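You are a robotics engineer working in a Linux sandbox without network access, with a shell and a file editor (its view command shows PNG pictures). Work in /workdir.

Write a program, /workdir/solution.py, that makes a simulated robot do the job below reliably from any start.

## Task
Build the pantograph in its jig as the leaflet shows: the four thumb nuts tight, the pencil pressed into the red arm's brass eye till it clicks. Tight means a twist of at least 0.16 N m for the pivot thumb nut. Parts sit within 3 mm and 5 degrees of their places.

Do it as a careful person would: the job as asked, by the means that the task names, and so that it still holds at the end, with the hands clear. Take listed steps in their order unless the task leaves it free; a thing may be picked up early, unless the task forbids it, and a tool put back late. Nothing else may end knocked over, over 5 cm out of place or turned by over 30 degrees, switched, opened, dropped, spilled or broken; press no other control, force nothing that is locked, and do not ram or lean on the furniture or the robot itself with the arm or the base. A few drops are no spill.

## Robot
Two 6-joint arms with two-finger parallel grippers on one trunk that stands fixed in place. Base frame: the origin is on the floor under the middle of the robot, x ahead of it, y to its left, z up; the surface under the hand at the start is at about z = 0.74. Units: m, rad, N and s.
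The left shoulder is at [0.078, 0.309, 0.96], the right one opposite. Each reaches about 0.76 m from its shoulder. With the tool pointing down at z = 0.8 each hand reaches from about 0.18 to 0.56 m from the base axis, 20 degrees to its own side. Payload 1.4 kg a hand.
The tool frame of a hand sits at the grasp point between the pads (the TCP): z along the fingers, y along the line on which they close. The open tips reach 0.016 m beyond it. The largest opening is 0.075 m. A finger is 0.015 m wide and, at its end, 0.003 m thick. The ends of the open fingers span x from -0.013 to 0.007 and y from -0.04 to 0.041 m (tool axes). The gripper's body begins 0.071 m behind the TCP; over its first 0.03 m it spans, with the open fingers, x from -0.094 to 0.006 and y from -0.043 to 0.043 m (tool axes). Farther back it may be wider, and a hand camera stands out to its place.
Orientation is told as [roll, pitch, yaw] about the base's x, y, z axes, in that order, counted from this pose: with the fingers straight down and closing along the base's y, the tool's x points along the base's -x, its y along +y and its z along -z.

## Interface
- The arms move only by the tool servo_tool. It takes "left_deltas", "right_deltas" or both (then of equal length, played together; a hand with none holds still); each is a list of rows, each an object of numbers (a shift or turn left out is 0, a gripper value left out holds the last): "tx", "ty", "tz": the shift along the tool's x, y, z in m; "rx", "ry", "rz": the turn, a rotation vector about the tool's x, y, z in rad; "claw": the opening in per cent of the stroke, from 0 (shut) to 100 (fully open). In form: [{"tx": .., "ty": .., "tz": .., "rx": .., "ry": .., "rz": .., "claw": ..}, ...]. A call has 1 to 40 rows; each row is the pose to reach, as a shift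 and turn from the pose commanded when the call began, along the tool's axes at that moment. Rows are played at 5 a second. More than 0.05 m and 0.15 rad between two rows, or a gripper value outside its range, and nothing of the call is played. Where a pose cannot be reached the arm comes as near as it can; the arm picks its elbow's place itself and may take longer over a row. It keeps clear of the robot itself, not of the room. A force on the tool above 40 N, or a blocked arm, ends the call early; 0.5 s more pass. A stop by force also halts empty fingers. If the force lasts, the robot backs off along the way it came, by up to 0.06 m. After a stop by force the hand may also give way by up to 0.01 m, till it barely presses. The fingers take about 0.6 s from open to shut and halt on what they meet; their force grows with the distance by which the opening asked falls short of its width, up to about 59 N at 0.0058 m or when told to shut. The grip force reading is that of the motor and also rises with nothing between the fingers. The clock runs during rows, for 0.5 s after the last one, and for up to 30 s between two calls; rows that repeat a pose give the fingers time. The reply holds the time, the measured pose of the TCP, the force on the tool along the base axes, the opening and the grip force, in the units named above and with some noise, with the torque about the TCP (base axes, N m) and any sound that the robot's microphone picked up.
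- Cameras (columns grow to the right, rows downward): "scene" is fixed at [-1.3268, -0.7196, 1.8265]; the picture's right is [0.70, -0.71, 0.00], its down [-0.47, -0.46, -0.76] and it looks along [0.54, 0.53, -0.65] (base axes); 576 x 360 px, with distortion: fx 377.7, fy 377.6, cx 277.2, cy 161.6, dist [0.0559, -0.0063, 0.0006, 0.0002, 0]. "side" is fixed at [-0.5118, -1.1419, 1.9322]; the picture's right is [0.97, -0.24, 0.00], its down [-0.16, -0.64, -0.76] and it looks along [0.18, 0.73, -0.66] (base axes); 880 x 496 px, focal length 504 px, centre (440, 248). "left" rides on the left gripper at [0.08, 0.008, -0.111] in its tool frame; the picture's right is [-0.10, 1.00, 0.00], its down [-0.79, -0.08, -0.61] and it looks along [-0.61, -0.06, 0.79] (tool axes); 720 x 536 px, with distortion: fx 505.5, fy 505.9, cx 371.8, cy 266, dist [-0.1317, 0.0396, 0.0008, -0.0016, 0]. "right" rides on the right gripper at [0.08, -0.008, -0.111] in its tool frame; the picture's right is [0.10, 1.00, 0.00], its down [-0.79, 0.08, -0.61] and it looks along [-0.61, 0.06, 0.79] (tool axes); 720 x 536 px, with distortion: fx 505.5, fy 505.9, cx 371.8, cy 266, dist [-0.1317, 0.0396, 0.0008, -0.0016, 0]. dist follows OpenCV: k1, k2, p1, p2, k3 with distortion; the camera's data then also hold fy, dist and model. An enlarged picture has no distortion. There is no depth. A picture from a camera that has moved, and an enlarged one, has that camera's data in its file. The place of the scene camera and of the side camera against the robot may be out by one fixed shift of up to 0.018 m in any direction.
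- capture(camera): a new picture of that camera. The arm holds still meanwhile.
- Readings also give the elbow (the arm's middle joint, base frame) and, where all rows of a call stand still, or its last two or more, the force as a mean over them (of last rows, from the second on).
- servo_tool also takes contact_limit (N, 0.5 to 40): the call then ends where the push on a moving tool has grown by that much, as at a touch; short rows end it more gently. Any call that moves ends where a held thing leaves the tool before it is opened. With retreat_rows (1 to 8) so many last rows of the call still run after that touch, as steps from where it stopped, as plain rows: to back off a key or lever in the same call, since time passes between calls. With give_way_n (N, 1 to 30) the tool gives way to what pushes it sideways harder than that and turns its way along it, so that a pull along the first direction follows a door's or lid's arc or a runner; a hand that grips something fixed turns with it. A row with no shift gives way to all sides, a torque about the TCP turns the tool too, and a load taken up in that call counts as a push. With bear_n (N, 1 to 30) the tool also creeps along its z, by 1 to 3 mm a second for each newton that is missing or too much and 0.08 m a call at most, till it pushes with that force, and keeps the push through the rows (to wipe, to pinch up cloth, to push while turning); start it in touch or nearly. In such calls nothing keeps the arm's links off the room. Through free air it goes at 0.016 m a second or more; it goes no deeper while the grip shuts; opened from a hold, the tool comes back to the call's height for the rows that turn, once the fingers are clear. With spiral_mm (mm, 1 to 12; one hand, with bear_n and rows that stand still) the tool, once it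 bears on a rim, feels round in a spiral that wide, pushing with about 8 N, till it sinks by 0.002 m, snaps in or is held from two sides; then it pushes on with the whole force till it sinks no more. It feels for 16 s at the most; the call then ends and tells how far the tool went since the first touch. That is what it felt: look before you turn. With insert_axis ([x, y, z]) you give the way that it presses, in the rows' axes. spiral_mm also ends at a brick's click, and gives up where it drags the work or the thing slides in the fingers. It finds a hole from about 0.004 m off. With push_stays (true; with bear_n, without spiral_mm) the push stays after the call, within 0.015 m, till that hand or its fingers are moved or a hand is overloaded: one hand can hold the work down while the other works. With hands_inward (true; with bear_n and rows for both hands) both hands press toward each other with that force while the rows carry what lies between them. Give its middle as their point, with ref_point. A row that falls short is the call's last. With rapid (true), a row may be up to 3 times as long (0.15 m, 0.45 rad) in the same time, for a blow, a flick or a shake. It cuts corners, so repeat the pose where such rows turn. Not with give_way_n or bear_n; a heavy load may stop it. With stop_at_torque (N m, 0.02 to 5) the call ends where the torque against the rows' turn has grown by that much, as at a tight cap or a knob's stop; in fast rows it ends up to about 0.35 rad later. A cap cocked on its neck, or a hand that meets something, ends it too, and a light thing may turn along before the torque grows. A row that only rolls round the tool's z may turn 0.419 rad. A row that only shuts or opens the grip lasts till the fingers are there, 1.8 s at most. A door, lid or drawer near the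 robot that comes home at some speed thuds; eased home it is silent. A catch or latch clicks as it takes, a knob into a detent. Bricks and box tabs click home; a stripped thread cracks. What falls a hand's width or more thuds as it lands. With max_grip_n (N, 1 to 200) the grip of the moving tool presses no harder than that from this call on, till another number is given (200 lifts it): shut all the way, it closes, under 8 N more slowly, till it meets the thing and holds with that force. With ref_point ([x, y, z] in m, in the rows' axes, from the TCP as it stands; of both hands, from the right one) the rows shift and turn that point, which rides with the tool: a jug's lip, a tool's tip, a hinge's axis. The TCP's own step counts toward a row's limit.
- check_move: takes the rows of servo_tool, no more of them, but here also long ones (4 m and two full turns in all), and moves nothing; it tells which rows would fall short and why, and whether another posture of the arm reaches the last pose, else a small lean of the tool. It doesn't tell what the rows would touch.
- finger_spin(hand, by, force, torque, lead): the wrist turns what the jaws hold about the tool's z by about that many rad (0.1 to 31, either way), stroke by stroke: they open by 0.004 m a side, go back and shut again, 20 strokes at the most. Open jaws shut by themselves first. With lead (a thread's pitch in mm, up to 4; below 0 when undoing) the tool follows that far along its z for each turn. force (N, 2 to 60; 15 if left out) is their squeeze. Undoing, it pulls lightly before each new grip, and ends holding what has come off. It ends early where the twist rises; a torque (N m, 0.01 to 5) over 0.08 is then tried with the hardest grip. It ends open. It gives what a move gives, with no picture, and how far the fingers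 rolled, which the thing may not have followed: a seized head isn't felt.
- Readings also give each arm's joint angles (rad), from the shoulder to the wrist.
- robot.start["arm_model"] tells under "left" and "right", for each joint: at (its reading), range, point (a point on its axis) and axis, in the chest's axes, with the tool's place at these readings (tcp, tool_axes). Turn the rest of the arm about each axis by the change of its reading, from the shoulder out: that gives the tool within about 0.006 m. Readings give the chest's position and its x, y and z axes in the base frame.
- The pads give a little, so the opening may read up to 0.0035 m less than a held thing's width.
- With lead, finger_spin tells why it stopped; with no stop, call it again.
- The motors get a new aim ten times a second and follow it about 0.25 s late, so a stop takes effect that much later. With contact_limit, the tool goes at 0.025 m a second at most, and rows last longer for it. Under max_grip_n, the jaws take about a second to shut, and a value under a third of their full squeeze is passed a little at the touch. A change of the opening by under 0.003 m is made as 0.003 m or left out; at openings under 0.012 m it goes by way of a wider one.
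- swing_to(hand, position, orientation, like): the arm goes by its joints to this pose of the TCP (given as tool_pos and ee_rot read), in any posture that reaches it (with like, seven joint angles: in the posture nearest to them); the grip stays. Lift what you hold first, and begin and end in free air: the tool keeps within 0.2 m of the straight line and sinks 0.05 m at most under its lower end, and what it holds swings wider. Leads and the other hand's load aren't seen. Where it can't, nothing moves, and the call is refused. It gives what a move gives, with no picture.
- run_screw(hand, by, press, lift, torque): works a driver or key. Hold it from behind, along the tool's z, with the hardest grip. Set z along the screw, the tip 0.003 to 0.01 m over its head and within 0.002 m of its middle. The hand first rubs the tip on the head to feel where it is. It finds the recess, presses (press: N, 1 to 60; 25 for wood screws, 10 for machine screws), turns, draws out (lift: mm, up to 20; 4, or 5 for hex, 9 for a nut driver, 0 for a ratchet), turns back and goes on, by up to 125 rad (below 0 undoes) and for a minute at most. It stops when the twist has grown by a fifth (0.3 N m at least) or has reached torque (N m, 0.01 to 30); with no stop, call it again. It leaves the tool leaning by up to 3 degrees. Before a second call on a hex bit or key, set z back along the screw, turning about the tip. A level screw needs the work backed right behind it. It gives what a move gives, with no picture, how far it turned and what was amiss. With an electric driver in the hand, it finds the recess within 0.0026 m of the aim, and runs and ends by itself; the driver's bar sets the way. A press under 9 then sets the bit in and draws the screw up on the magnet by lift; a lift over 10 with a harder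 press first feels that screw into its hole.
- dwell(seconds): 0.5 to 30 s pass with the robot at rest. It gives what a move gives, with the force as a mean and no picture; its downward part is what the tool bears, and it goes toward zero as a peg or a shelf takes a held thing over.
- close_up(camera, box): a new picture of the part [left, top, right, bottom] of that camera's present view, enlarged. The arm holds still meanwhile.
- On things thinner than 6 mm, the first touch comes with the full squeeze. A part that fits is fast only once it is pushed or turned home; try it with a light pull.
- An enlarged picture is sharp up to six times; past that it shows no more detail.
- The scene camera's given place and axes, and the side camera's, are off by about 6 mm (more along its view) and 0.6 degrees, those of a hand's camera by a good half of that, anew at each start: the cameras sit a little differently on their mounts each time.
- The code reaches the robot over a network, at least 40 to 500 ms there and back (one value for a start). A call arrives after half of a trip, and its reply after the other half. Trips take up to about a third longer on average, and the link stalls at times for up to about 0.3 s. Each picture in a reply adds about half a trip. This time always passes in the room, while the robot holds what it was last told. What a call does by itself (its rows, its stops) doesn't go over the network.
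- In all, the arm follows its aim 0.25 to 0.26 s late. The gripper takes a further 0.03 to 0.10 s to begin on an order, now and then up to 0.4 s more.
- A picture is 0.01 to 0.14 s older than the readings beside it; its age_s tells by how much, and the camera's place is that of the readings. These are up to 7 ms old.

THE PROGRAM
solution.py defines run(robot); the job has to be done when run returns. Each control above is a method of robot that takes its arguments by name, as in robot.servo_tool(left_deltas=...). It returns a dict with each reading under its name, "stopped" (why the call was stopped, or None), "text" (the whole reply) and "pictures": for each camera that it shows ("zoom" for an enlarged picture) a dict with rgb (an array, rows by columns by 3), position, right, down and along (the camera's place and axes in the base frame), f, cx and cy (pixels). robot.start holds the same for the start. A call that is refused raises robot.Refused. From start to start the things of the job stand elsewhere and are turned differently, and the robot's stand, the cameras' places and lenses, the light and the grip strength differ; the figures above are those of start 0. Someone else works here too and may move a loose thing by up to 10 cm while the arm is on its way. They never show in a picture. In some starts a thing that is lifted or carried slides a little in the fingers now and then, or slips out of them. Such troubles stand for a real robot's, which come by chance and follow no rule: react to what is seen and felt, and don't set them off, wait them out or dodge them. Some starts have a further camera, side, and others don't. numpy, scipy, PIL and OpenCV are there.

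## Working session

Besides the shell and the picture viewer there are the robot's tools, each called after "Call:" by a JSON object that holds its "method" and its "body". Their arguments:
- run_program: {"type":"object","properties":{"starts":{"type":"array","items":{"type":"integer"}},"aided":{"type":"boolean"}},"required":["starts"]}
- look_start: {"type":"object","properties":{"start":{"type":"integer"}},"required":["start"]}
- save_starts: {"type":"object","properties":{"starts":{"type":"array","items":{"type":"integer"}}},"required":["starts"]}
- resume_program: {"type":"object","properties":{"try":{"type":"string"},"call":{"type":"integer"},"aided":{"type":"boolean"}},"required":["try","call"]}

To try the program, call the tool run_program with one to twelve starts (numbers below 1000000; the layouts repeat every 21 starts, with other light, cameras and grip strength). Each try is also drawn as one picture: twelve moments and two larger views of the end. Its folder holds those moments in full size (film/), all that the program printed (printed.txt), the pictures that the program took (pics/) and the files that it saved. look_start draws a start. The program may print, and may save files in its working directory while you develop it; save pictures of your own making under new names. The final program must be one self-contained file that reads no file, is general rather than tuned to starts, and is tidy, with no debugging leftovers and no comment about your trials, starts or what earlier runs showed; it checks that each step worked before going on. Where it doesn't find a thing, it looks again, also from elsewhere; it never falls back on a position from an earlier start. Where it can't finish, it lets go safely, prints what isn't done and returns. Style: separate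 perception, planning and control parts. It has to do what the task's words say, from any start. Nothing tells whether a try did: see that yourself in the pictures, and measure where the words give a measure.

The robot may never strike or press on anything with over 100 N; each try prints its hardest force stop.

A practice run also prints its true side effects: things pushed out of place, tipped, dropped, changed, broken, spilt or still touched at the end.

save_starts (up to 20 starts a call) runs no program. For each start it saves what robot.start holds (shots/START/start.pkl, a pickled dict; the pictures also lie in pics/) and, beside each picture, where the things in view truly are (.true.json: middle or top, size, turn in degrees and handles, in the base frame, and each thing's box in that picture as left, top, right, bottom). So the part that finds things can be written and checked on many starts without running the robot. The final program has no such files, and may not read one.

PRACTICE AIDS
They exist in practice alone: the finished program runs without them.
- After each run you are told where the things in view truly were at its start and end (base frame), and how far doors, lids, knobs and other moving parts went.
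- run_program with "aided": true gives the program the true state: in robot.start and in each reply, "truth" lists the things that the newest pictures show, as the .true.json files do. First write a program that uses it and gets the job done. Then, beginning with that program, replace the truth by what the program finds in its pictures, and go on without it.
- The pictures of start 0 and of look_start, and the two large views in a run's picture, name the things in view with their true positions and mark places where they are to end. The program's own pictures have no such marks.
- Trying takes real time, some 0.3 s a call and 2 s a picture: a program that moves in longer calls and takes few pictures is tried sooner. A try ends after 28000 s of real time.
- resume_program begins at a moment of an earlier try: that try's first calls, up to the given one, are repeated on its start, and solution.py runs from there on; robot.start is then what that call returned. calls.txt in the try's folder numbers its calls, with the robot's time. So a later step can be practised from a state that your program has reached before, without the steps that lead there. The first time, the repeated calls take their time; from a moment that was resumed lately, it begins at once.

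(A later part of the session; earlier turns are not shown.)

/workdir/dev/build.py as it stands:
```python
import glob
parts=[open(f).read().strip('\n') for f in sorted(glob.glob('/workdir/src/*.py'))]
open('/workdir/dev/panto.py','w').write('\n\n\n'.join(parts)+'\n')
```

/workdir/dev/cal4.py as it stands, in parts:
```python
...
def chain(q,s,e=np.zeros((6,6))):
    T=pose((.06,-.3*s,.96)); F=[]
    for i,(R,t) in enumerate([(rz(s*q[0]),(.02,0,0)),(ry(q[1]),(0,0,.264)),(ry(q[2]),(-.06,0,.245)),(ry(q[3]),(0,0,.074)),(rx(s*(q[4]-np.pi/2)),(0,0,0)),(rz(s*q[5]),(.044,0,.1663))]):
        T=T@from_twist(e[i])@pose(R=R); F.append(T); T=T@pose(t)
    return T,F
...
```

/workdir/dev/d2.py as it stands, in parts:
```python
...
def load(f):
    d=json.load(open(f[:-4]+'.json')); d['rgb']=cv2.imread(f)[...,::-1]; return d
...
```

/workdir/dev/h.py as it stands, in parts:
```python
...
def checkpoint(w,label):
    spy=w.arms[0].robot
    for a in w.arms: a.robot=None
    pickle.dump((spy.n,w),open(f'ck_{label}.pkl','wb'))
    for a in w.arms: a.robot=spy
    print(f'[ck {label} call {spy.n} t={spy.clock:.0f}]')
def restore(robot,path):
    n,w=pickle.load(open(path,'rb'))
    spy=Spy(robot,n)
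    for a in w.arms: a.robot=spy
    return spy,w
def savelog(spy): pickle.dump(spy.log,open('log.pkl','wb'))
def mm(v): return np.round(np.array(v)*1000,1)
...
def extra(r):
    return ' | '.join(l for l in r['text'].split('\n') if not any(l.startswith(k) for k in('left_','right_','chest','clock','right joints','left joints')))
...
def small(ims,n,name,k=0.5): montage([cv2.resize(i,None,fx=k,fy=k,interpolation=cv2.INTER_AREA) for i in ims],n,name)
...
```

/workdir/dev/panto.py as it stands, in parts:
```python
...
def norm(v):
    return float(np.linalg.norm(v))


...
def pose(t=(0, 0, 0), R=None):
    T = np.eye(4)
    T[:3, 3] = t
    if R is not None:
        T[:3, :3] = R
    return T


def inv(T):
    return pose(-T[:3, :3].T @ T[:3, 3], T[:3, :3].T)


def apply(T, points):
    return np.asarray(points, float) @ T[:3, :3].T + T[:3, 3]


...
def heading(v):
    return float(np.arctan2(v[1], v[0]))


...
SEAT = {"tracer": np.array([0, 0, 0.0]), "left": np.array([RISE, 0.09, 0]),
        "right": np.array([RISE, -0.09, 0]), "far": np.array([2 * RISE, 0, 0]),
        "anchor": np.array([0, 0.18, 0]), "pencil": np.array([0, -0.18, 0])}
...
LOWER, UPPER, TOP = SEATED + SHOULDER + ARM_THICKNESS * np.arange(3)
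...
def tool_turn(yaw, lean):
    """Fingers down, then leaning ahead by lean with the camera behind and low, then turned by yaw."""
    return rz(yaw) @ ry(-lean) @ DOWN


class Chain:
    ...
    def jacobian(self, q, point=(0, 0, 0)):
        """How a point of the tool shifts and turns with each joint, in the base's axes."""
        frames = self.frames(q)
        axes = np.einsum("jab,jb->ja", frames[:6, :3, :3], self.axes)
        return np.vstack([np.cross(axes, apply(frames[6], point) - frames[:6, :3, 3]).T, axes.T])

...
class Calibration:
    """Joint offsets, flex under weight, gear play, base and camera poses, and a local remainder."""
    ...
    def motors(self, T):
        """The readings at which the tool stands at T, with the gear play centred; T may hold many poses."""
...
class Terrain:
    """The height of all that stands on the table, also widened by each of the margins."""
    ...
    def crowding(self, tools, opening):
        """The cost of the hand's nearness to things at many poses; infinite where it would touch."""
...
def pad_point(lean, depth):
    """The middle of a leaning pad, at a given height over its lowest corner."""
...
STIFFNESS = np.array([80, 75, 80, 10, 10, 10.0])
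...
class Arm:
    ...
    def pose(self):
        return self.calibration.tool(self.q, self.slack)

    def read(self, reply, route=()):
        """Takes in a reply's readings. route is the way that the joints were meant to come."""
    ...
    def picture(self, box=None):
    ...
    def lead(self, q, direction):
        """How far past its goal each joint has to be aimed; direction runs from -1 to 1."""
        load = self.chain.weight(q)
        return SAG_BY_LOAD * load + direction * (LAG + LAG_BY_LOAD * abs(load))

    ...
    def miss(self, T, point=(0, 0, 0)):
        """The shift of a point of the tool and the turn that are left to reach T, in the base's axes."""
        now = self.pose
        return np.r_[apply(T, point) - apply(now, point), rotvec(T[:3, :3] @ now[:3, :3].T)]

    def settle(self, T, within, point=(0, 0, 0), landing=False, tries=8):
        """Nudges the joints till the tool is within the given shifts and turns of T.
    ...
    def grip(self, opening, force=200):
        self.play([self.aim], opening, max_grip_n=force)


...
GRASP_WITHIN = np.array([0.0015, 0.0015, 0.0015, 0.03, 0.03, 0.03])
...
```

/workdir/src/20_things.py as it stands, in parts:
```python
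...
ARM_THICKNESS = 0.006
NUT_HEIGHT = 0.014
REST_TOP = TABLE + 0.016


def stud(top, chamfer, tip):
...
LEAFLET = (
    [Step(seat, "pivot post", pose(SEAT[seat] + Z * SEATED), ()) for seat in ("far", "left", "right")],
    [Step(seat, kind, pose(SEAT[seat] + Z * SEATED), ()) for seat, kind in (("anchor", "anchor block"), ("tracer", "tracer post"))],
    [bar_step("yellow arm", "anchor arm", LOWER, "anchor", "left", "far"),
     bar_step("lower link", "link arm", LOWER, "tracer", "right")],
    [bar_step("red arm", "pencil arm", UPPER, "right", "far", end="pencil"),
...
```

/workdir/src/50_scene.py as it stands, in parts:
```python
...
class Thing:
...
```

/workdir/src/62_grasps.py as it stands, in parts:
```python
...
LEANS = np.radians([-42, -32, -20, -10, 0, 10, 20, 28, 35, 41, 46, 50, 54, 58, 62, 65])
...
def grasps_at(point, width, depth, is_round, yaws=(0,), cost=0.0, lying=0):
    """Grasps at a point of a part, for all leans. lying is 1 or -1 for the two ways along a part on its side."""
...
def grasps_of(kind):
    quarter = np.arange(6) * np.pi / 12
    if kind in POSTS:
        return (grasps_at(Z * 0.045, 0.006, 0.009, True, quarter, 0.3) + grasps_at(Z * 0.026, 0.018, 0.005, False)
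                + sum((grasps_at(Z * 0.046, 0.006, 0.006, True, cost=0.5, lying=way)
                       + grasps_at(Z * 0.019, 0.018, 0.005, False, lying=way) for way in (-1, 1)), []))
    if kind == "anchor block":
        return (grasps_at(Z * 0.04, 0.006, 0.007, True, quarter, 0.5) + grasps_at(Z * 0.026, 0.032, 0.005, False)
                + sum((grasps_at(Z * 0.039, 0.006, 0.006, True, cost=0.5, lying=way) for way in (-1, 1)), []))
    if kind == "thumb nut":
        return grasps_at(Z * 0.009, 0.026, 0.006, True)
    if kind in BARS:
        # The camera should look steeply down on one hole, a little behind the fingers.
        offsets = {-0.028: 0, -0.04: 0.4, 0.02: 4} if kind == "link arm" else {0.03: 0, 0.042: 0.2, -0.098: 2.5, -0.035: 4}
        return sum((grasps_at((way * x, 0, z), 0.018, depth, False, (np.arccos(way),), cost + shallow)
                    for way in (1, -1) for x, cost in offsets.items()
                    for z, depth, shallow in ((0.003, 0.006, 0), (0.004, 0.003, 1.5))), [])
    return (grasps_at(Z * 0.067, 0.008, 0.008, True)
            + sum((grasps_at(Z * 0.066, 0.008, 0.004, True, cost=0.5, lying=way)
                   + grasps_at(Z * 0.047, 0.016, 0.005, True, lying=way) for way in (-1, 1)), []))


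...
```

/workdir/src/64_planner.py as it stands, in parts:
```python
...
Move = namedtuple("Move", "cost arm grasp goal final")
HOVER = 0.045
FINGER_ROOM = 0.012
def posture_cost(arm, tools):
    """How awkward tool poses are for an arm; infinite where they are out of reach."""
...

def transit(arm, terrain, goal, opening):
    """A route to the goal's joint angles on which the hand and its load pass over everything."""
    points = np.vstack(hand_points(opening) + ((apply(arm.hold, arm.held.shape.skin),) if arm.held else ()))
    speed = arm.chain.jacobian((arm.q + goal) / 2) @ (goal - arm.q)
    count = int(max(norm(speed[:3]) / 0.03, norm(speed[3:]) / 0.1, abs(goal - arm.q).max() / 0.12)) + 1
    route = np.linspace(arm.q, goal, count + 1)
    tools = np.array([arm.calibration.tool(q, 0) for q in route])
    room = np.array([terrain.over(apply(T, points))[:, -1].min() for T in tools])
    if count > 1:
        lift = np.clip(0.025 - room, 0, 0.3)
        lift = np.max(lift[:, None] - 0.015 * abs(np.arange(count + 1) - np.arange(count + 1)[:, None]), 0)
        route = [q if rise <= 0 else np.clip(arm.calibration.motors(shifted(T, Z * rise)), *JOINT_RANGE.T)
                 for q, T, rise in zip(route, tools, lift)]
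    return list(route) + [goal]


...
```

Call:
{"method": "resume_program", "body": {"try": "runs/023_start1", "call": 396, "aided": true}}

```text
start 1: the program ran to its end; ended at 747 s after 50 calls; force stops 0; side effects: pg nut1 is still touched; picture: runs/028_start1/film.png
truly, at the start (base frame, m): pivot post middle [0.662, -0.073, 0.767], turned -110.0 degrees; tracer post middle [0.331, -0.348, 0.749], turned 130.0 degrees; pivot post middle [0.404, -0.282, 0.767], turned -15.0 degrees; pivot post middle [0.644, -0.43, 0.767], turned -164.0 degrees; anchor block middle [0.619, -0.208, 0.763], turned -94.0 degrees; anchor arm middle [0.414, 0.329, 0.759], turned 166.0 degrees; link arm middle [0.424, 0.368, 0.759], turned 166.0 degrees; pencil arm middle [0.433, 0.407, 0.759], turned 166.0 degrees; link arm middle [0.442, 0.446, 0.759], turned 166.0 degrees; pivot thumb nut middle [0.371, -0.326, 0.747], turned 71.0 degrees; pivot thumb nut middle [0.301, -0.415, 0.747], turned -74.0 degrees; pivot thumb nut middle [0.51, -0.214, 0.747], turned 128.0 degrees; pivot thumb nut middle [0.734, -0.313, 0.747], turned -58.0 degrees; pantograph pencil middle [0.457, -0.427, 0.783], turned -82.0 degrees; arm rest middle [0.428, 0.388, 0.748], turned -104.0 degrees; post holder middle [0.515, -0.305, 0.749], turned -90.0 degrees
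truly, at the end (base frame, m): pivot post middle [0.45, -0.06, 0.771], turned -90.0 degrees; tracer post middle [0.344, 0.03, 0.772], turned 0.0 degrees; pivot post middle [0.558, 0.03, 0.771], turned 0.0 degrees; pivot post middle [0.451, 0.121, 0.772], turned -90.0 degrees; anchor block middle [0.343, 0.21, 0.767], turned 0.0 degrees; anchor arm middle [0.451, 0.12, 0.777], turned 140.0 degrees; link arm middle [0.398, -0.015, 0.778], turned 140.0 degrees; pencil arm middle [0.452, -0.061, 0.783], turned -140.0 degrees; link arm middle [0.398, 0.076, 0.784], turned -139.0 degrees; pivot thumb nut middle [0.371, -0.326, 0.747], turned 71.0 degrees; pivot thumb nut middle [0.348, 0.03, 0.799], turned -132.0 degrees; pivot thumb nut middle [0.51, -0.214, 0.747], turned 128.0 degrees; pivot thumb nut middle [0.734, -0.313, 0.747], turned -58.0 degrees; pantograph pencil middle [0.457, -0.427, 0.783], turned -82.0 degrees; side upright middle [0.46, 0.635, 0.845], turned -90.0 degrees; arm rest middle [0.427, 0.388, 0.748], turned -103.0 degrees
 [ 301.7 -335.9  739.1] yaw 1 tilt 0.8
 held 0.0251 0.93 55 [ -0.1   0.2   0.7   1.  -12.5   0.5]
[ck held_nut call 418 t=586]
0.9090909090909091 [ -0.2   0.3   1.    3.2 -19.5  -0.2]
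poised [0.7 0.4 1.3] [  8.  -6. -11.] 0.0251 [0.7 2.  0.1] [0.04, -0.03, 0.01] [([0.344, 0.031, 0.808], -15.0, 2, [0.801, 0.816])]
landed [ 1.2  1.  -7. ] [  2.   0. -13.] 0.0251 [0.1 0.1 1.4] [-0.01, 0.03, 0.0] [([0.343, 0.029, 0.801], -15.0, 2, [0.793, 0.808])]
[ck landed call 428 t=594]
fingers rolled: 0.995 | strokes: 1 599.4
spun 1 [  1.2  -0.1 -11.8] [  -34.    -0. -1000.] 0.0391 [2.  1.9 1.3] [-0.03, 0.08, 0.04] [([0.343, 0.03, 0.799], -69.0, 0, [0.792, 0.806])]
fingers rolled: 0.908 | strokes: 4 | stopped: the arm has no room for the strokes 629.1
spun 2 [ -1.6   4.4 -11.6] [  -65.   -13. -1718.] 0.0255 [3.3 2.9 0. ] [0.05, -0.04, 0.06] [([0.345, 0.032, 0.799], -115.0, 5, [0.791, 0.808])]
fingers rolled: 0.052 | strokes: 3 | stopped: the arm has no room for the strokes 665.1
spun 3.14 [ -4.2  11.1 -14.3] [  -36.    -9. -1692.] 0.0251 [ 3.4  3.  -0.2] [0.01, -0.01, 0.06] [([0.348, 0.031, 0.799], -118.0, 7, [0.79, 0.809])]
fingers rolled: 0.052 | strokes: 3 | stopped: the arm has no room for the strokes 701.0
spun 6.28 [ -7.   23.2 -18.4] [   13.    -9. -1960.] 0.0236 [ 2.7  3.7 -0.7] [-0.01, 0.0, 0.04] [([0.346, 0.03, 0.799], -117.0, 5, [0.791, 0.807])]
fingers rolled: 0.017 | strokes: 1 | stopped: the grip shut on nothing 738.3
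spun 6.28 [-20.2  34.8 -21.3] [   10.    38. -1754.] 0.0 [0.3 1.6 1.6] [-0.03, -0.04, -0.03] [([0.348, 0.03, 0.799], -132.0, 7, [0.79, 0.808])]
fingers rolled: 0.0 | strokes: 0 | stopped: the jaws are shut, and hold nothing 740.5
spun 12.5 [-20.3  34.8 -21.4] [   10.    38. -1754.] 0.0 [0.6 1.5 1.5] [-0.09, -0.03, -0.02] [([0.348, 0.03, 0.799], -132.0, 7, [0.79, 0.808])]
fingers rolled: 0.0 | strokes: 0 | stopped: the jaws are shut, and hold nothing 742.7
spun 12.5 [-20.4  34.6 -21.4] [    9.    38. -1754.] 0.0 [0.7 1.5 1.7] [-0.08, -0.07, -0.03] [([0.348, 0.03, 0.799], -132.0, 7, [0.79, 0.808])]
fingers rolled: 0.0 | strokes: 0 | stopped: the jaws are shut, and hold nothing 744.9
spun 25 [-20.4  34.6 -21.4] [    9.    38. -1754.] 0.0 [0.8 1.4 1.7] [-0.09, -0.03, -0.04] [([0.348, 0.03, 0.799], -132.0, 7, [0.79, 0.808])]
fingers rolled: 0.0 | strokes: 0 | stopped: the jaws are shut, and hold nothing 747.1
spun 25 [-20.5  34.6 -21.4] [    9.    38. -1754.] 0.0 [0.6 1.6 1.6] [-0.04, -0.05, -0.06] [([0.348, 0.03, 0.799], -132.0, 7, [0.79, 0.808])]
```

```bash
cd /workdir; cat > solution.py <<'EOF'
exec(open('/workdir/dev/h.py').read())
def run(robot):
    spy,w=restore(robot,'/workdir/runs/028_start1/ck_landed.pkl'); S=w.scene; ims=[]
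    arm=w.arms[0]
    try:
        base=apply(S.jig,SEAT['tracer']+Z*TOP); lean=0.0; pad=pad_point(lean,0.006)
        def tool(yaw,h): R=tool_turn(yaw,lean); return pose(base+Z*(h+0.009)-R@pad,R)
        def nut():
            arm.picture((240,240,520,450)); ims.append(arm.last_picture['rgb'][::-1,::-1,::-1].copy())
            return [(x['centre'],x['yaw'],x['tilt']) for x in spy.truth if 'nut' in x['name'] and norm(np.array(x['centre'])-base)<0.04]
        def wrench(direction):
            tau=STIFFNESS*(arm.aim-arm.q-arm.lead(arm.q,direction))
            return np.linalg.solve(arm.chain.jacobian(arm.q,pad).T,tau)
        def arc(a,b,h): return [arm.calibration.motors(tool(y,h)) for y in np.linspace(a,b,int(abs(a-b)/0.13)+2)[1:]]
        y0=heading(arm.pose[:3,1])-np.pi/2; h=0.006; hi,lo=y0+0.9,y0-0.9; now=y0
        arm.held=None
        for k in range(26):
            t0=spy.clock
            if k:
                arm.grip(0.038); arm.run(arc(lo,hi,h),rest=0); m1=mm(arm.miss(tool(hi,h),pad)[:3]); now=hi
                arm.grip(0,10)
            else: m1=None; arm.grip(0,10)
            route=arc(now,lo,h); arm.run(route,rest=0,forces=[-2*Z]*len(route),point=pad)
            m2=mm(arm.miss(tool(lo,h),pad)); W=wrench(np.sign(route[-1]-route[-2]))
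            tz=arm.reply[arm.name+'_ft_torque'][2]; t1=spy.clock-t0; op,sq=arm.opening,arm.squeeze; snd=extra(arm.reply)
            print(k,m1,m2[[0,1,2,5]],'W',W[:3].round(1),round(W[5],2),'tz',tz,op,sq,nut(),round(t1,1),snd)
            h=max(0,h-0.00028)
            if k in(10,16,20): checkpoint(w,f's{k}')
    except Exception:
        traceback.print_exc(file=sys.stdout)
    small([cv2.resize(i,(720,536)) for i in ims[::2]],5,'m.png',0.5); savelog(spy)
EOF
```

```text
(no output)
```

Call:
{"method": "resume_program", "body": {"try": "runs/028_start1", "call": 428, "aided": true}}

```text
start 1: the program ran to its end; ended at 853 s after 128 calls; force stops 0; side effects: pg link1 is still touched; pg nut1 is still touched; picture: runs/029_start1/film.png
truly, at the start (base frame, m): pivot post middle [0.662, -0.073, 0.767], turned -110.0 degrees; tracer post middle [0.331, -0.348, 0.749], turned 130.0 degrees; pivot post middle [0.404, -0.282, 0.767], turned -15.0 degrees; pivot post middle [0.644, -0.43, 0.767], turned -164.0 degrees; anchor block middle [0.619, -0.208, 0.763], turned -94.0 degrees; anchor arm middle [0.414, 0.329, 0.759], turned 166.0 degrees; link arm middle [0.424, 0.368, 0.759], turned 166.0 degrees; pencil arm middle [0.433, 0.407, 0.759], turned 166.0 degrees; link arm middle [0.442, 0.446, 0.759], turned 166.0 degrees; pivot thumb nut middle [0.371, -0.326, 0.747], turned 71.0 degrees; pivot thumb nut middle [0.301, -0.415, 0.747], turned -74.0 degrees; pivot thumb nut middle [0.51, -0.214, 0.747], turned 128.0 degrees; pivot thumb nut middle [0.734, -0.313, 0.747], turned -58.0 degrees; pantograph pencil middle [0.457, -0.427, 0.783], turned -82.0 degrees; arm rest middle [0.428, 0.388, 0.748], turned -104.0 degrees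; post holder middle [0.515, -0.305, 0.749], turned -90.0 degrees
truly, at the end (base frame, m): pivot post middle [0.45, -0.06, 0.771], turned -90.0 degrees; tracer post middle [0.343, 0.03, 0.771], turned -2.0 degrees; pivot post middle [0.557, 0.03, 0.771], turned 0.0 degrees; pivot post middle [0.45, 0.12, 0.771], turned -90.0 degrees; anchor block middle [0.343, 0.21, 0.767], turned 0.0 degrees; anchor arm middle [0.45, 0.119, 0.777], turned 140.0 degrees; link arm middle [0.396, -0.015, 0.777], turned 140.0 degrees; pencil arm middle [0.449, -0.06, 0.783], turned -140.0 degrees; link arm middle [0.397, 0.075, 0.783], turned -140.0 degrees; pivot thumb nut middle [0.371, -0.326, 0.747], turned 71.0 degrees; pivot thumb nut middle [0.343, 0.03, 0.793], turned -124.0 degrees; pivot thumb nut middle [0.51, -0.214, 0.747], turned 128.0 degrees; pivot thumb nut middle [0.734, -0.313, 0.747], turned -58.0 degrees; pantograph pencil middle [0.457, -0.427, 0.783], turned -82.0 degrees; side upright middle [0.46, 0.635, 0.845], turned -90.0 degrees; arm rest middle [0.427, 0.388, 0.748], turned -103.0 degrees
.9] [  0.6   0.3   2.9 -30.4] W [-2.3 -1.8 -1.3] -0.35 tz 0.06 0.0251 12.6 [([0.343, 0.031, 0.797], -58.0, 1)] 9.8 
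8 [3.4 2.  1.7] [  1.1  -0.1   1.3 -33.8] W [ 0.3  0.4 -1.5] -0.29 tz 0.03 0.0255 11.4 [([0.343, 0.031, 0.797], -160.0, 1)] 9.8 
9 [3.4 1.6 1.9] [ -0.1   0.4   1.  -14.5] W [-1.5 -1.3 -1.9] -0.18 tz 0.1 0.0247 12.3 [([0.343, 0.03, 0.796], 97.0, 1)] 10.2 
10 [1.  1.2 1.5] [  0.8   1.1   1.2 -31.6] W [ 0.9  1.7 -1.4] -0.24 tz 0.02 0.0255 13.7 [([0.343, 0.03, 0.796], -5.0, 0)] 10.6 
[ck s10 call 481 t=697]
11 [2.3 1.8 1.9] [  1.    0.7   2.6 -34.8] W [-1.8 -0.5 -1.1] -0.38 tz 0.05 0.0251 12.6 [([0.343, 0.03, 0.796], -107.0, 0)] 10.4 
12 [1.6 1.9 2.3] [  1.8   0.7   2.6 -32.2] W [ 5.6  6.1 -0.2] -0.06 tz 0.09 0.0255 11.9 [([0.343, 0.03, 0.795], 150.0, 0)] 10.4 
13 [2.3 0.1 0.9] [ -0.3   0.5   1.8 -32.4] W [-7.3 -5.8 -2.2] -0.57 tz 0.07 0.0251 12.7 [([0.343, 0.03, 0.795], 48.0, 1)] 10.6 
14 [2.2 0.9 2.1] [  0.7   0.1   2.6 -35.8] W [-7.6 -6.4 -2. ] -0.62 tz 0.04 0.0251 8.9 [([0.343, 0.031, 0.795], -54.0, 1)] 10.2 
15 [3.  2.2 1.7] [  0.8   0.2   2.3 -32.3] W [-2.3 -1.3 -1.4] -0.38 tz 0.06 0.0255 12.1 [([0.343, 0.031, 0.795], -155.0, 1)] 10.6 
16 [2.6 1.  1.6] [  0.2   0.6   2.1 -35.6] W [-7.8 -6.6 -2.3] -0.62 tz 0.07 0.0251 8.5 [([0.343, 0.03, 0.794], 103.0, 0)] 10.4 
[ck s16 call 511 t=760]
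17 [0.7 1.8 1. ] [  0.4   1.4   2.  -13. ] W [ 3.7  4.8 -0.7] 0.04 tz 0.07 0.0251 13.0 [([0.343, 0.029, 0.794], 1.0, 1)] 10.5 
18 [2.3 1.8 1.4] [  0.6   0.8   2.2 -21.5] W [ 0.4  1.4 -1. ] -0.17 tz 0.08 0.0251 12.8 [([0.343, 0.03, 0.794], -102.0, 0)] 10.2 
19 [2.2 1.4 0.8] [  0.5   1.    1.8 -35.8] W [-1.8 -0.8 -1.5] -0.39 tz 0.04 0.0251 8.6 [([0.343, 0.03, 0.793], 157.0, 0)] 11.0 
20 [2.9 0.4 0.5] [ -0.2   0.6   1.5 -31.2] W [ 2.   3.5 -0.9] -0.19 tz 0.1 0.0255 13.2 [([0.343, 0.03, 0.793], 55.0, 0)] 10.5 
[ck s20 call 531 t=802]
21 [1.9 2.9 1.3] [ 13.4   0.1   2.7 -57.3] W [ 1.1 -1.  -1.2] -0.49 tz 0.2 0.0251 7.0 [([0.343, 0.03, 0.793], -28.0, 0)] 10.4 
22 [0.6 2.  1.8] [ 15.   -0.4   1.8 -35.1] W [ 0.6 -2.6 -1.7] -0.34 tz 0.06 0.0243 6.0 [([0.343, 0.03, 0.793], -44.0, 0)] 10.1 
23 [1.7 1.2 0.8] [  4.9   0.7   3.1 -19.9] W [ 3.3  2.2 -0.7] -0.06 tz 0.07 0.0262 13.0 [([0.343, 0.03, 0.793], -63.0, 0)] 10.2 
24 [3.  1.7 0.7] [ -1.9   0.7   1.1 -28.8] W [-2.3 -1.  -1.8] -0.34 tz 0.14 0.0251 7.7 [([0.343, 0.03, 0.793], -108.0, 0)] 10.1 
25 [1.  1.5 1.4] [  7.    0.7   2.4 -44.5] W [ 2.3  0.6 -1.1] -0.32 tz 0.08 0.0255 9.4 [([0.343, 0.03, 0.793], -124.0, 0)] 10.3
```

```bash
cd /workdir; cat runs/029_start1/printed.txt
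```

```text
0 None [ -0.7   0.1   1.  -32.1] W [-2.3 -1.3 -1.8] -0.37 tz 0.1 0.0255 12.1 [([0.342, 0.031, 0.799], -65.0, 2)] 596.6 
1 [2.9 0.8 1.5] [  0.1   0.2   2.2 -35.4] W [-4.6 -4.  -1.9] -0.48 tz 0.08 0.0251 9.1 [([0.343, 0.031, 0.799], -167.0, 1)] 9.9 
2 [3.1 1.  1.7] [  0.4   0.    2.1 -34.2] W [-0.1  0.3 -1.2] -0.31 tz 0.07 0.0251 12.4 [([0.343, 0.031, 0.798], 92.0, 1)] 10.0 
3 [3.9 1.6 0.6] [  0.7  -0.2   1.3 -22.7] W [ 6.   6.2 -0.5] 0.03 tz 0.07 0.0255 12.0 [([0.343, 0.031, 0.798], -10.0, 1)] 10.2 
4 [2.6 0.  1. ] [ -0.8   0.2   2.3 -35.3] W [-3.9 -3.2 -1.7] -0.45 tz 0.04 0.0247 12.9 [([0.343, 0.031, 0.798], -112.0, 1)] 10.0 
5 [3.3 1.  1.6] [ -0.2   0.    2.3 -33.8] W [-4.3 -3.6 -1.7] -0.46 tz 0.03 0.0255 11.3 [([0.343, 0.031, 0.797], 146.0, 1)] 10.2 
6 [1.9 0.4 1.3] [  0.2  -0.    2.2 -35.3] W [-5.8 -5.5 -2.1] -0.53 tz 0.1 0.0251 11.8 [([0.343, 0.031, 0.797], 44.0, 1)] 10.1 
7 [2.1 1.1 2.9] [  0.6   0.3   2.9 -30.4] W [-2.3 -1.8 -1.3] -0.35 tz 0.06 0.0251 12.6 [([0.343, 0.031, 0.797], -58.0, 1)] 9.8 
8 [3.4 2.  1.7] [  1.1  -0.1   1.3 -33.8] W [ 0.3  0.4 -1.5] -0.29 tz 0.03 0.0255 11.4 [([0.343, 0.031, 0.797], -160.0, 1)] 9.8 
9 [3.4 1.6 1.9] [ -0.1   0.4   1.  -14.5] W [-1.5 -1.3 -1.9] -0.18 tz 0.1 0.0247 12.3 [([0.343, 0.03, 0.796], 97.0, 1)] 10.2 
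10 [1.  1.2 1.5] [  0.8   1.1   1.2 -31.6] W [ 0.9  1.7 -1.4] -0.24 tz 0.02 0.0255 13.7 [([0.343, 0.03, 0.796], -5.0, 0)] 10.6 
[ck s10 call 481 t=697]
11 [2.3 1.8 1.9] [  1.    0.7   2.6 -34.8] W [-1.8 -0.5 -1.1] -0.38 tz 0.05 0.0251 12.6 [([0.343, 0.03, 0.796], -107.0, 0)] 10.4 
12 [1.6 1.9 2.3] [  1.8   0.7   2.6 -32.2] W [ 5.6  6.1 -0.2] -0.06 tz 0.09 0.0255 11.9 [([0.343, 0.03, 0.795], 150.0, 0)] 10.4 
13 [2.3 0.1 0.9] [ -0.3   0.5   1.8 -32.4] W [-7.3 -5.8 -2.2] -0.57 tz 0.07 0.0251 12.7 [([0.343, 0.03, 0.795], 48.0, 1)] 10.6 
14 [2.2 0.9 2.1] [  0.7   0.1   2.6 -35.8] W [-7.6 -6.4 -2. ] -0.62 tz 0.04 0.0251 8.9 [([0.343, 0.031, 0.795], -54.0, 1)] 10.2 
15 [3.  2.2 1.7] [  0.8   0.2   2.3 -32.3] W [-2.3 -1.3 -1.4] -0.38 tz 0.06 0.0255 12.1 [([0.343, 0.031, 0.795], -155.0, 1)] 10.6 
16 [2.6 1.  1.6] [  0.2   0.6   2.1 -35.6] W [-7.8 -6.6 -2.3] -0.62 tz 0.07 0.0251 8.5 [([0.343, 0.03, 0.794], 103.0, 0)] 10.4 
[ck s16 call 511 t=760]
17 [0.7 1.8 1. ] [  0.4   1.4   2.  -13. ] W [ 3.7  4.8 -0.7] 0.04 tz 0.07 0.0251 13.0 [([0.343, 0.029, 0.794], 1.0, 1)] 10.5 
18 [2.3 1.8 1.4] [  0.6   0.8   2.2 -21.5] W [ 0.4  1.4 -1. ] -0.17 tz 0.08 0.0251 12.8 [([0.343, 0.03, 0.794], -102.0, 0)] 10.2 
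19 [2.2 1.4 0.8] [  0.5   1.    1.8 -35.8] W [-1.8 -0.8 -1.5] -0.39 tz 0.04 0.0251 8.6 [([0.343, 0.03, 0.793], 157.0, 0)] 11.0 
20 [2.9 0.4 0.5] [ -0.2   0.6   1.5 -31.2] W [ 2.   3.5 -0.9] -0.19 tz 0.1 0.0255 13.2 [([0.343, 0.03, 0.793], 55.0, 0)] 10.5 
[ck s20 call 531 t=802]
21 [1.9 2.9 1.3] [ 13.4   0.1   2.7 -57.3] W [ 1.1 -1.  -1.2] -0.49 tz 0.2 0.0251 7.0 [([0.343, 0.03, 0.793], -28.0, 0)] 10.4 
22 [0.6 2.  1.8] [ 15.   -0.4   1.8 -35.1] W [ 0.6 -2.6 -1.7] -0.34 tz 0.06 0.0243 6.0 [([0.343, 0.03, 0.793], -44.0, 0)] 10.1 
23 [1.7 1.2 0.8] [  4.9   0.7   3.1 -19.9] W [ 3.3  2.2 -0.7] -0.06 tz 0.07 0.0262 13.0 [([0.343, 0.03, 0.793], -63.0, 0)] 10.2 
24 [3.  1.7 0.7] [ -1.9   0.7   1.1 -28.8] W [-2.3 -1.  -1.8] -0.34 tz 0.14 0.0251 7.7 [([0.343, 0.03, 0.793], -108.0, 0)] 10.1 
25 [1.  1.5 1.4] [  7.    0.7   2.4 -44.5] W [ 2.3  0.6 -1.1] -0.32 tz 0.08 0.0255 9.4 [([0.343, 0.03, 0.793], -124.0, 0)] 10.3 
```

```bash
cd /workdir; cat > solution.py <<'EOF'
exec(open('/workdir/dev/h.py').read())
def run(robot):
    spy,w=restore(robot,'/workdir/runs/029_start1/ck_s20.pkl'); S=w.scene; ims=[]
    arm=w.arms[0]
    try:
        base=apply(S.jig,SEAT['tracer']+Z*TOP); lean=0.0; pad=pad_point(lean,0.006)
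        def tool(yaw,h): R=tool_turn(yaw,lean); return pose(base+Z*(h+0.009)-R@pad,R)
        def nut():
            arm.picture((240,240,520,450))
            return [(x['centre'],x['yaw'],x['tilt']) for x in spy.truth if 'nut' in x['name'] and norm(np.array(x['centre'])-base)<0.04]
        def arc(a,b,h): return [arm.calibration.motors(tool(y,h)) for y in np.linspace(a,b,int(abs(a-b)/0.13)+2)[1:]]
        lo=heading(arm.pose[:3,1])-np.pi/2; hi=lo+1.8; h=0.001; cracked=False
        for rep in range(3):
            arm.grip(0.038); arm.run(arc(lo,hi,h)); arm.settle(tool(hi,h),GRASP_WITHIN*0.7,pad); arm.grip(0)
            for k in range(1,13):
                y=hi-0.15*k; route=arc(y+0.15,y,h); arm.run(route,forces=[-1*Z]*len(route),point=pad)
                d=np.sign(route[-1]-route[-2]); tau=STIFFNESS*(arm.aim-arm.q-arm.lead(arm.q,d))
                m=mm(arm.miss(tool(y,h),pad)); r=arm.reply
                print(rep,k,round(np.degrees(0.15*k)),m[[0,1,2,5]],'tau',tau.round(2).tolist(),'ft',r['right_ft_torque'][2],r['right_contact_force'],arm.opening,nut(),extra(r))
                if abs(tau[5])>2.2 or 'crack' in r['text']: cracked=True; break
            lo=y
            if cracked: break
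    except Exception:
        traceback.print_exc(file=sys.stdout)
    savelog(spy)
EOF
```

```text
(no output)
```

Call:
{"method": "resume_program", "body": {"try": "runs/029_start1", "call": 531, "aided": true}}

```text
start 1: the program ran to its end; ended at 873 s after 88 calls; force stops 0; side effects: pg nut1 is still touched; picture: runs/030_start1/film.png
truly, at the start (base frame, m): pivot post middle [0.662, -0.073, 0.767], turned -110.0 degrees; tracer post middle [0.331, -0.348, 0.749], turned 130.0 degrees; pivot post middle [0.404, -0.282, 0.767], turned -15.0 degrees; pivot post middle [0.644, -0.43, 0.767], turned -164.0 degrees; anchor block middle [0.619, -0.208, 0.763], turned -94.0 degrees; anchor arm middle [0.414, 0.329, 0.759], turned 166.0 degrees; link arm middle [0.424, 0.368, 0.759], turned 166.0 degrees; pencil arm middle [0.433, 0.407, 0.759], turned 166.0 degrees; link arm middle [0.442, 0.446, 0.759], turned 166.0 degrees; pivot thumb nut middle [0.371, -0.326, 0.747], turned 71.0 degrees; pivot thumb nut middle [0.301, -0.415, 0.747], turned -74.0 degrees; pivot thumb nut middle [0.51, -0.214, 0.747], turned 128.0 degrees; pivot thumb nut middle [0.734, -0.313, 0.747], turned -58.0 degrees; pantograph pencil middle [0.457, -0.427, 0.783], turned -82.0 degrees; arm rest middle [0.428, 0.388, 0.748], turned -104.0 degrees; post holder middle [0.515, -0.305, 0.749], turned -90.0 degrees
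truly, at the end (base frame, m): pivot post middle [0.449, -0.061, 0.772], turned -90.0 degrees; tracer post middle [0.343, 0.03, 0.771], turned -2.0 degrees; pivot post middle [0.451, 0.119, 0.772], turned -90.0 degrees; anchor block middle [0.343, 0.21, 0.767], turned 0.0 degrees; anchor arm middle [0.45, 0.119, 0.778], turned 140.0 degrees; link arm middle [0.395, -0.015, 0.778], turned 139.0 degrees; pencil arm middle [0.449, -0.061, 0.784], turned -140.0 degrees; link arm middle [0.397, 0.075, 0.784], turned -141.0 degrees; pivot thumb nut middle [0.371, -0.326, 0.747], turned 71.0 degrees; pivot thumb nut middle [0.342, 0.03, 0.793], turned -100.0 degrees; pivot thumb nut middle [0.51, -0.214, 0.747], turned 128.0 degrees; pivot thumb nut middle [0.734, -0.313, 0.747], turned -58.0 degrees; pantograph pencil middle [0.457, -0.427, 0.783], turned -82.0 degrees; side upright middle [0.46, 0.635, 0.845], turned -90.0 degrees; arm rest middle [0.427, 0.388, 0.748], turned -103.0 degrees; brass thumb nut middle [0.355, 0.61, 0.747], turned -90.0 degrees
5] 0.0243 [([0.342, 0.03, 0.793], -89.0, 1)] 
1 8 69 [  1.1   0.6   0.8 -80.4] tau [-0.65, 0.38, 0.01, -0.03, -0.21, 0.72] ft 0.63 [3.7, 3.3, 0.4] 0.0247 [([0.342, 0.03, 0.793], -94.0, 1)] 
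1 9 77 [ -0.1   0.    0.6 -54.8] tau [-0.38, 0.75, -0.57, 0.09, -0.21, 0.5] ft 0.45 [4.1, 2.6, 0.5] 0.0247 [([0.342, 0.03, 0.793], -94.0, 1)] 
1 10 86 [ -1.7   0.1   0.5 -40.6] tau [-0.06, 0.55, -0.1, 0.1, -0.2, 0.4] ft 0.35 [4.0, 4.3, 0.5] 0.0243 [([0.342, 0.03, 0.793], -94.0, 0)] 
1 11 95 [ -2.1   0.3   0.4 -79. ] tau [-0.23, 0.77, -0.46, 0.17, -0.21, 0.76] ft 0.75 [5.1, 3.3, 0.9] 0.0243 [([0.342, 0.03, 0.793], -95.0, 1)] 
1 12 103 [ -0.4   0.5   0.3 -71.3] tau [-0.31, 0.78, -0.49, 0.13, -0.28, 0.67] ft 0.61 [3.1, 2.7, 0.4] 0.0247 [([0.342, 0.03, 0.793], -95.0, 1)] 
2 1 9 [  0.6   1.2   1.7 -78. ] tau [-0.66, 0.38, -0.46, -0.07, -0.09, 0.71] ft 0.72 [-2.4, -4.0, 0.8] 0.0247 [([0.343, 0.03, 0.793], -95.0, 0)] 
2 2 17 [  1.1  -0.7   1.5 -58.3] tau [-0.67, 0.85, -1.17, 0.04, -0.31, 0.5] ft 0.51 [-3.6, -4.1, 0.7] 0.0247 [([0.343, 0.03, 0.793], -96.0, 0)] 
2 3 26 [  0.4  -0.8   1.4 -38.1] tau [-0.45, 0.69, -0.79, 0.07, -0.17, 0.33] ft 0.3 [-3.7, -3.4, -0.3] 0.0243 [([0.343, 0.03, 0.793], -96.0, 0)] 
2 4 34 [  0.   -1.1   1.5 -72.4] tau [-0.66, 1.01, -1.32, 0.13, -0.18, 0.64] ft 0.64 [-3.2, -4.3, 0.7] 0.0239 [([0.343, 0.03, 0.793], -97.0, 0)] 
2 5 43 [ -0.1  -0.7   1.3 -78. ] tau [-0.65, 0.46, -0.53, 0.05, -0.14, 0.7] ft 0.63 [-3.4, -4.6, 0.0] 0.0247 [([0.342, 0.03, 0.793], -97.0, 0)] 
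2 6 52 [ -0.    0.3   0.9 -50.9] tau [-0.37, 0.86, -0.93, 0.32, -0.18, 0.46] ft 0.4 [3.6, 4.3, -1.3] 0.0247 [([0.343, 0.03, 0.793], -98.0, 0)] 
2 7 60 [ -0.7  -0.5   0.9 -47.9] tau [-0.34, 0.52, -0.21, 0.23, -0.21, 0.44] ft 0.37 [3.8, 2.9, -1.6] 0.0243 [([0.342, 0.03, 0.793], -98.0, 0)] 
2 8 69 [ -1.6  -0.8   1.  -84.3] tau [-0.53, 0.68, -0.46, 0.22, -0.19, 0.78] ft 0.74 [4.4, 5.3, 0.7] 0.0243 [([0.342, 0.03, 0.793], -98.0, 1)] 
2 9 77 [ -2.   -0.6   0.9 -72.5] tau [-0.34, 0.07, 0.74, 0.1, -0.23, 0.68] ft 0.6 [3.6, 3.9, 0.7] 0.0247 [([0.342, 0.03, 0.793], -99.0, 1)] 
2 10 86 [ -2.1  -0.3   1.  -45.4] tau [-0.1, 0.06, 0.68, 0.02, -0.19, 0.44] ft 0.35 [4.2, 3.8, 0.8] 0.0247 [([0.342, 0.03, 0.793], -99.0, 1)] 
2 11 95 [ -2.4   0.4   1.  -52.5] tau [0.01, 0.73, -0.58, 0.17, -0.21, 0.53] ft 0.5 [4.2, 3.2, 1.2] 0.0239 [([0.342, 0.03, 0.793], -99.0, 1)] 
2 12 103 [ -2.    0.6   1.  -88.1] tau [-0.27, 0.65, -0.35, 0.19, -0.23, 0.86] ft 0.71 [4.8, 3.5, 0.5] 0.0243 [([0.342, 0.03, 0.793], -100.0, 1)]
```

```bash
cd /workdir; cat runs/030_start1/printed.txt | head -16
```

```text
0 1 9 [  0.8   0.7   1.1 -10.6] tau [-0.11, 0.25, 0.07, -0.06, -0.05, 0.09] ft 0.07 [-2.4, -3.7, 1.3] 0.0243 [([0.343, 0.03, 0.793], 47.0, 0)] 
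0 2 17 [ 0.6  1.1  1.3 -8. ] tau [0.01, 0.29, -0.04, -0.05, -0.15, 0.08] ft 0.1 [-3.4, -3.8, 0.5] 0.0243 [([0.343, 0.03, 0.793], 39.0, 0)] 
0 3 26 [ 0.2  0.9  1.3 -6.4] tau [0.05, -0.05, 0.25, -0.1, -0.03, 0.07] ft 0.06 [-3.8, -4.7, 0.8] 0.0243 [([0.343, 0.03, 0.793], 30.0, 0)] 
0 4 34 [ 0.   0.5  1.2 -9.6] tau [0.02, -1.34, -0.8, -0.07, -0.08, 0.1] ft 0.06 [-2.3, -2.1, -0.8] 0.0243 [([0.343, 0.03, 0.793], 22.0, 0)] 
0 5 43 [ 0.5  0.9 -1.1 -6.3] tau [0.01, -0.24, -0.39, -0.04, -0.06, 0.07] ft 0.08 [-2.9, -3.6, -0.1] 0.0243 [([0.343, 0.03, 0.796], 13.0, 0)] 
0 6 52 [  0.2   0.7  -1.  -12. ] tau [0.0, 4.2, -1.03, 0.0, -0.09, 0.12] ft 0.07 [-0.1, -1.2, 0.7] 0.0243 [([0.343, 0.03, 0.796], 4.0, 0)] 
0 7 60 [ 0.1  0.5 -0.3 -7.5] tau [0.02, 2.51, -0.54, 0.01, -0.04, 0.08] ft 0.11 [1.7, 2.5, 0.3] 0.0243 [([0.343, 0.03, 0.794], -4.0, 0)] 
0 8 69 [ -0.   -0.2   0.1 -18.1] tau [-0.11, 0.28, 0.42, -0.06, -0.09, 0.17] ft 0.1 [2.2, 2.3, -0.1] 0.0243 [([0.343, 0.03, 0.794], -12.0, 0)] 
0 9 77 [  0.1   0.6   0.9 -22.2] tau [-0.05, 0.51, -0.29, 0.02, -0.09, 0.22] ft 0.17 [3.3, 2.9, -0.6] 0.0243 [([0.343, 0.03, 0.793], -21.0, 0)] 
0 10 86 [  0.1   0.7   0.9 -22.9] tau [-0.03, 0.65, -0.55, 0.05, -0.06, 0.23] ft 0.23 [4.4, 4.1, 0.8] 0.0243 [([0.343, 0.03, 0.793], -29.0, 0)] 
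0 11 95 [  0.1   0.6   0.9 -33. ] tau [-0.07, 0.77, -0.76, 0.1, -0.07, 0.32] ft 0.28 [3.4, 4.3, 0.6] 0.0243 [([0.343, 0.03, 0.793], -37.0, 0)] 
0 12 103 [  0.2   0.5   1.  -41.3] tau [-0.14, 0.48, -0.21, 0.06, -0.05, 0.4] ft 0.33 [2.6, 2.6, 1.2] 0.0243 [([0.343, 0.03, 0.793], -45.0, 0)] 
1 1 9 [  1.    1.3   1.2 -38.6] tau [-0.26, 0.55, -0.58, -0.04, -0.3, 0.35] ft 0.33 [-2.8, -5.0, 0.6] 0.0243 [([0.343, 0.03, 0.793], -47.0, 0)] 
1 2 17 [  1.1   1.1   1.1 -49.2] tau [-0.42, 0.92, -1.22, 0.03, -0.14, 0.44] ft 0.43 [-3.1, -4.2, 0.6] 0.0243 [([0.343, 0.03, 0.793], -54.0, 0)] 
1 3 26 [  1.2   0.8   1.2 -59.4] tau [-0.52, 0.6, -0.64, -0.03, -0.26, 0.53] ft 0.47 [-2.4, -3.3, 0.5] 0.0243 [([0.343, 0.03, 0.793], -61.0, 0)] 
1 4 34 [  1.    0.6   1.  -62.5] tau [-0.54, -0.53, -0.41, -0.15, -0.21, 0.56] ft 0.56 [-4.8, -5.7, -0.2] 0.0243 [([0.343, 0.03, 0.793], -68.0, 0)] 
```

```bash
cd /workdir; python - <<'EOF'
p='src/64_planner.py'; s=open(p).read()
s=s.replace('''def transit(arm''','''def wheel_tool(middle, lean, yaw):
    """The tool's pose with the pads beside a nut's wheel."""
    R = tool_turn(yaw, lean)
    return pose(middle - R @ pad_point(lean, 0.006), R)


def plan_strokes(scene, arms, nut, middle):
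    """The arm, the lean and the yaws between which a nut on its stud is best turned, or None."""
    terrain, yaws, options = Terrain(scene, nut), np.arange(2.6, -2.6, -0.05), []
    for arm, lean in itertools.product(arms, LEANS[LEANS > -0.2]):
        tools = np.array([wheel_tool(middle, lean, yaw) for yaw in yaws])
        costs = posture_cost(arm, tools)
        reached = np.isfinite(costs)
        if reached.any():
            costs[reached] += terrain.crowding(tools[reached], NUT_WIDTH + FINGER_ROOM)
        for count in (4, 6, 8, 10, 13, 16, 20, 25, 30, 36):
            windows = np.lib.stride_tricks.sliding_window_view(costs, count + 1)
            totals = 0.5 * (windows.max(1) + windows.mean(1)) + 60 / count
            best = totals.argmin()
            options.append(Strokes(totals[best], arm, lean, yaws[best], yaws[best + count]))
    best = min(options, key=lambda option: option.cost)
    return best if np.isfinite(best.cost) else None


def transit(arm''')
s=s.replace('''HOVER = 0.045''','''Strokes = namedtuple("Strokes", "cost arm lean first last")
HOVER = 0.045''')
open(p,'w').write(s)
p='src/20_things.py'; s=open(p).read()
s=s.replace("NUT_HEIGHT = 0.014\n","NUT_HEIGHT = 0.014\nNUT_WIDTH = 0.026\nWHEEL = 0.009\n")
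open(p,'w').write(s)
p='src/62_grasps.py'; s=open(p).read()
s=s.replace("grasps_at(Z * 0.009, 0.026, 0.006, True)","grasps_at(Z * WHEEL, NUT_WIDTH, 0.006, True)")
open(p,'w').write(s)
EOF
python dev/build.py; grep -n "jig" dev/t4.py | head; cat > dev/s1.py <<'EOF'
exec(open('/workdir/dev/h.py').read())
n,w=pickle.load(open('/workdir/runs/023_start1/ck_upper_link.pkl','rb')); S=w.scene
for a in w.arms: print(a.name,mm(a.calibration.x[:6]),mm(a.calibration.x[18:24])); a.calibration=Calibration(a.chain,a.calibration.mount)
S.things=[t for t in S.things if t.seat]; J0=S.jig.copy(); rel=[inv(J0)@t.pose for t in S.things]; base=list(S.things)
for x,y in((0.342,0.03),(0.39,0),(0.42,0),(0.442,0),(0.442,0.05),(0.452,0)):
    S.jig=pose((x,y,0.76)); S.things=list(base)
    for t,r in zip(base,rel): t.pose=S.jig@r
    out=[]
    for step in LEAFLET[4]:
        nut=Thing('thumb nut',S.jig@step.place); nut.seat=step.name; S.things.append(nut); t0=time.time()
        p=plan_strokes(S,w.arms,nut,apply(nut.pose,Z*WHEEL))
        out.append(f'{step.name}: '+(f'{p.arm.name[0]} c{p.cost:.1f} L{np.degrees(p.lean):.0f} {np.degrees(p.first):.0f}..{np.degrees(p.last):.0f}' if p else 'None'))
    print(x,y,out,round(time.time()-t0,1))
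EOF
python dev/s1.py
```

```text
9:for s,i,jig,G,p,ok in pictures():
15:        q=apply(inv(jig),p.on_level(px,TABLE+.03)[0])
right [ -0.9  -3.8 -10.3 -39.8 -33.2   3.8] [ -5.1   3.6   2.9  -1.6 -13.3 -12.5]
left [  0.7  -6.1   1.5 -25.1  -9.5  11.5] [-2.5 11.4  2.2  4.3 -7.2 -6.1]
0.342 0.03 ['far nut: l c2.1 L35 23..-80', 'left nut: l c1.7 L0 26..-77', 'right nut: r c1.8 L10 83..-20', 'tracer nut: l c1.7 L0 9..-95'] 0.6
0.39 0 ['far nut: r c2.8 L46 72..-14', 'left nut: l c1.8 L10 26..-77', 'right nut: r c1.8 L10 77..-26', 'tracer nut: l c1.8 L0 9..-95'] 0.6
0.42 0 ['far nut: l c4.2 L46 0..-57', 'left nut: l c1.9 L20 29..-74', 'right nut: r c1.9 L20 74..-29', 'tracer nut: l c1.8 L10 11..-92'] 0.6
0.442 0 ['far nut: r c8.5 L46 40..11', 'left nut: l c2.0 L28 29..-74', 'right nut: r c2.0 L28 74..-29', 'tracer nut: r c1.8 L10 89..-14'] 0.7
0.442 0.05 ['far nut: l c4.0 L46 6..-52', 'left nut: l c1.9 L20 34..-69', 'right nut: r c2.1 L35 80..-23', 'tracer nut: l c1.8 L10 17..-86'] 0.6
0.452 0 ['far nut: r c12.5 L50 23..6', 'left nut: l c2.0 L28 29..-74', 'right nut: r c2.0 L28 74..-29', 'tracer nut: r c1.8 L20 89..-14'] 0.6
```

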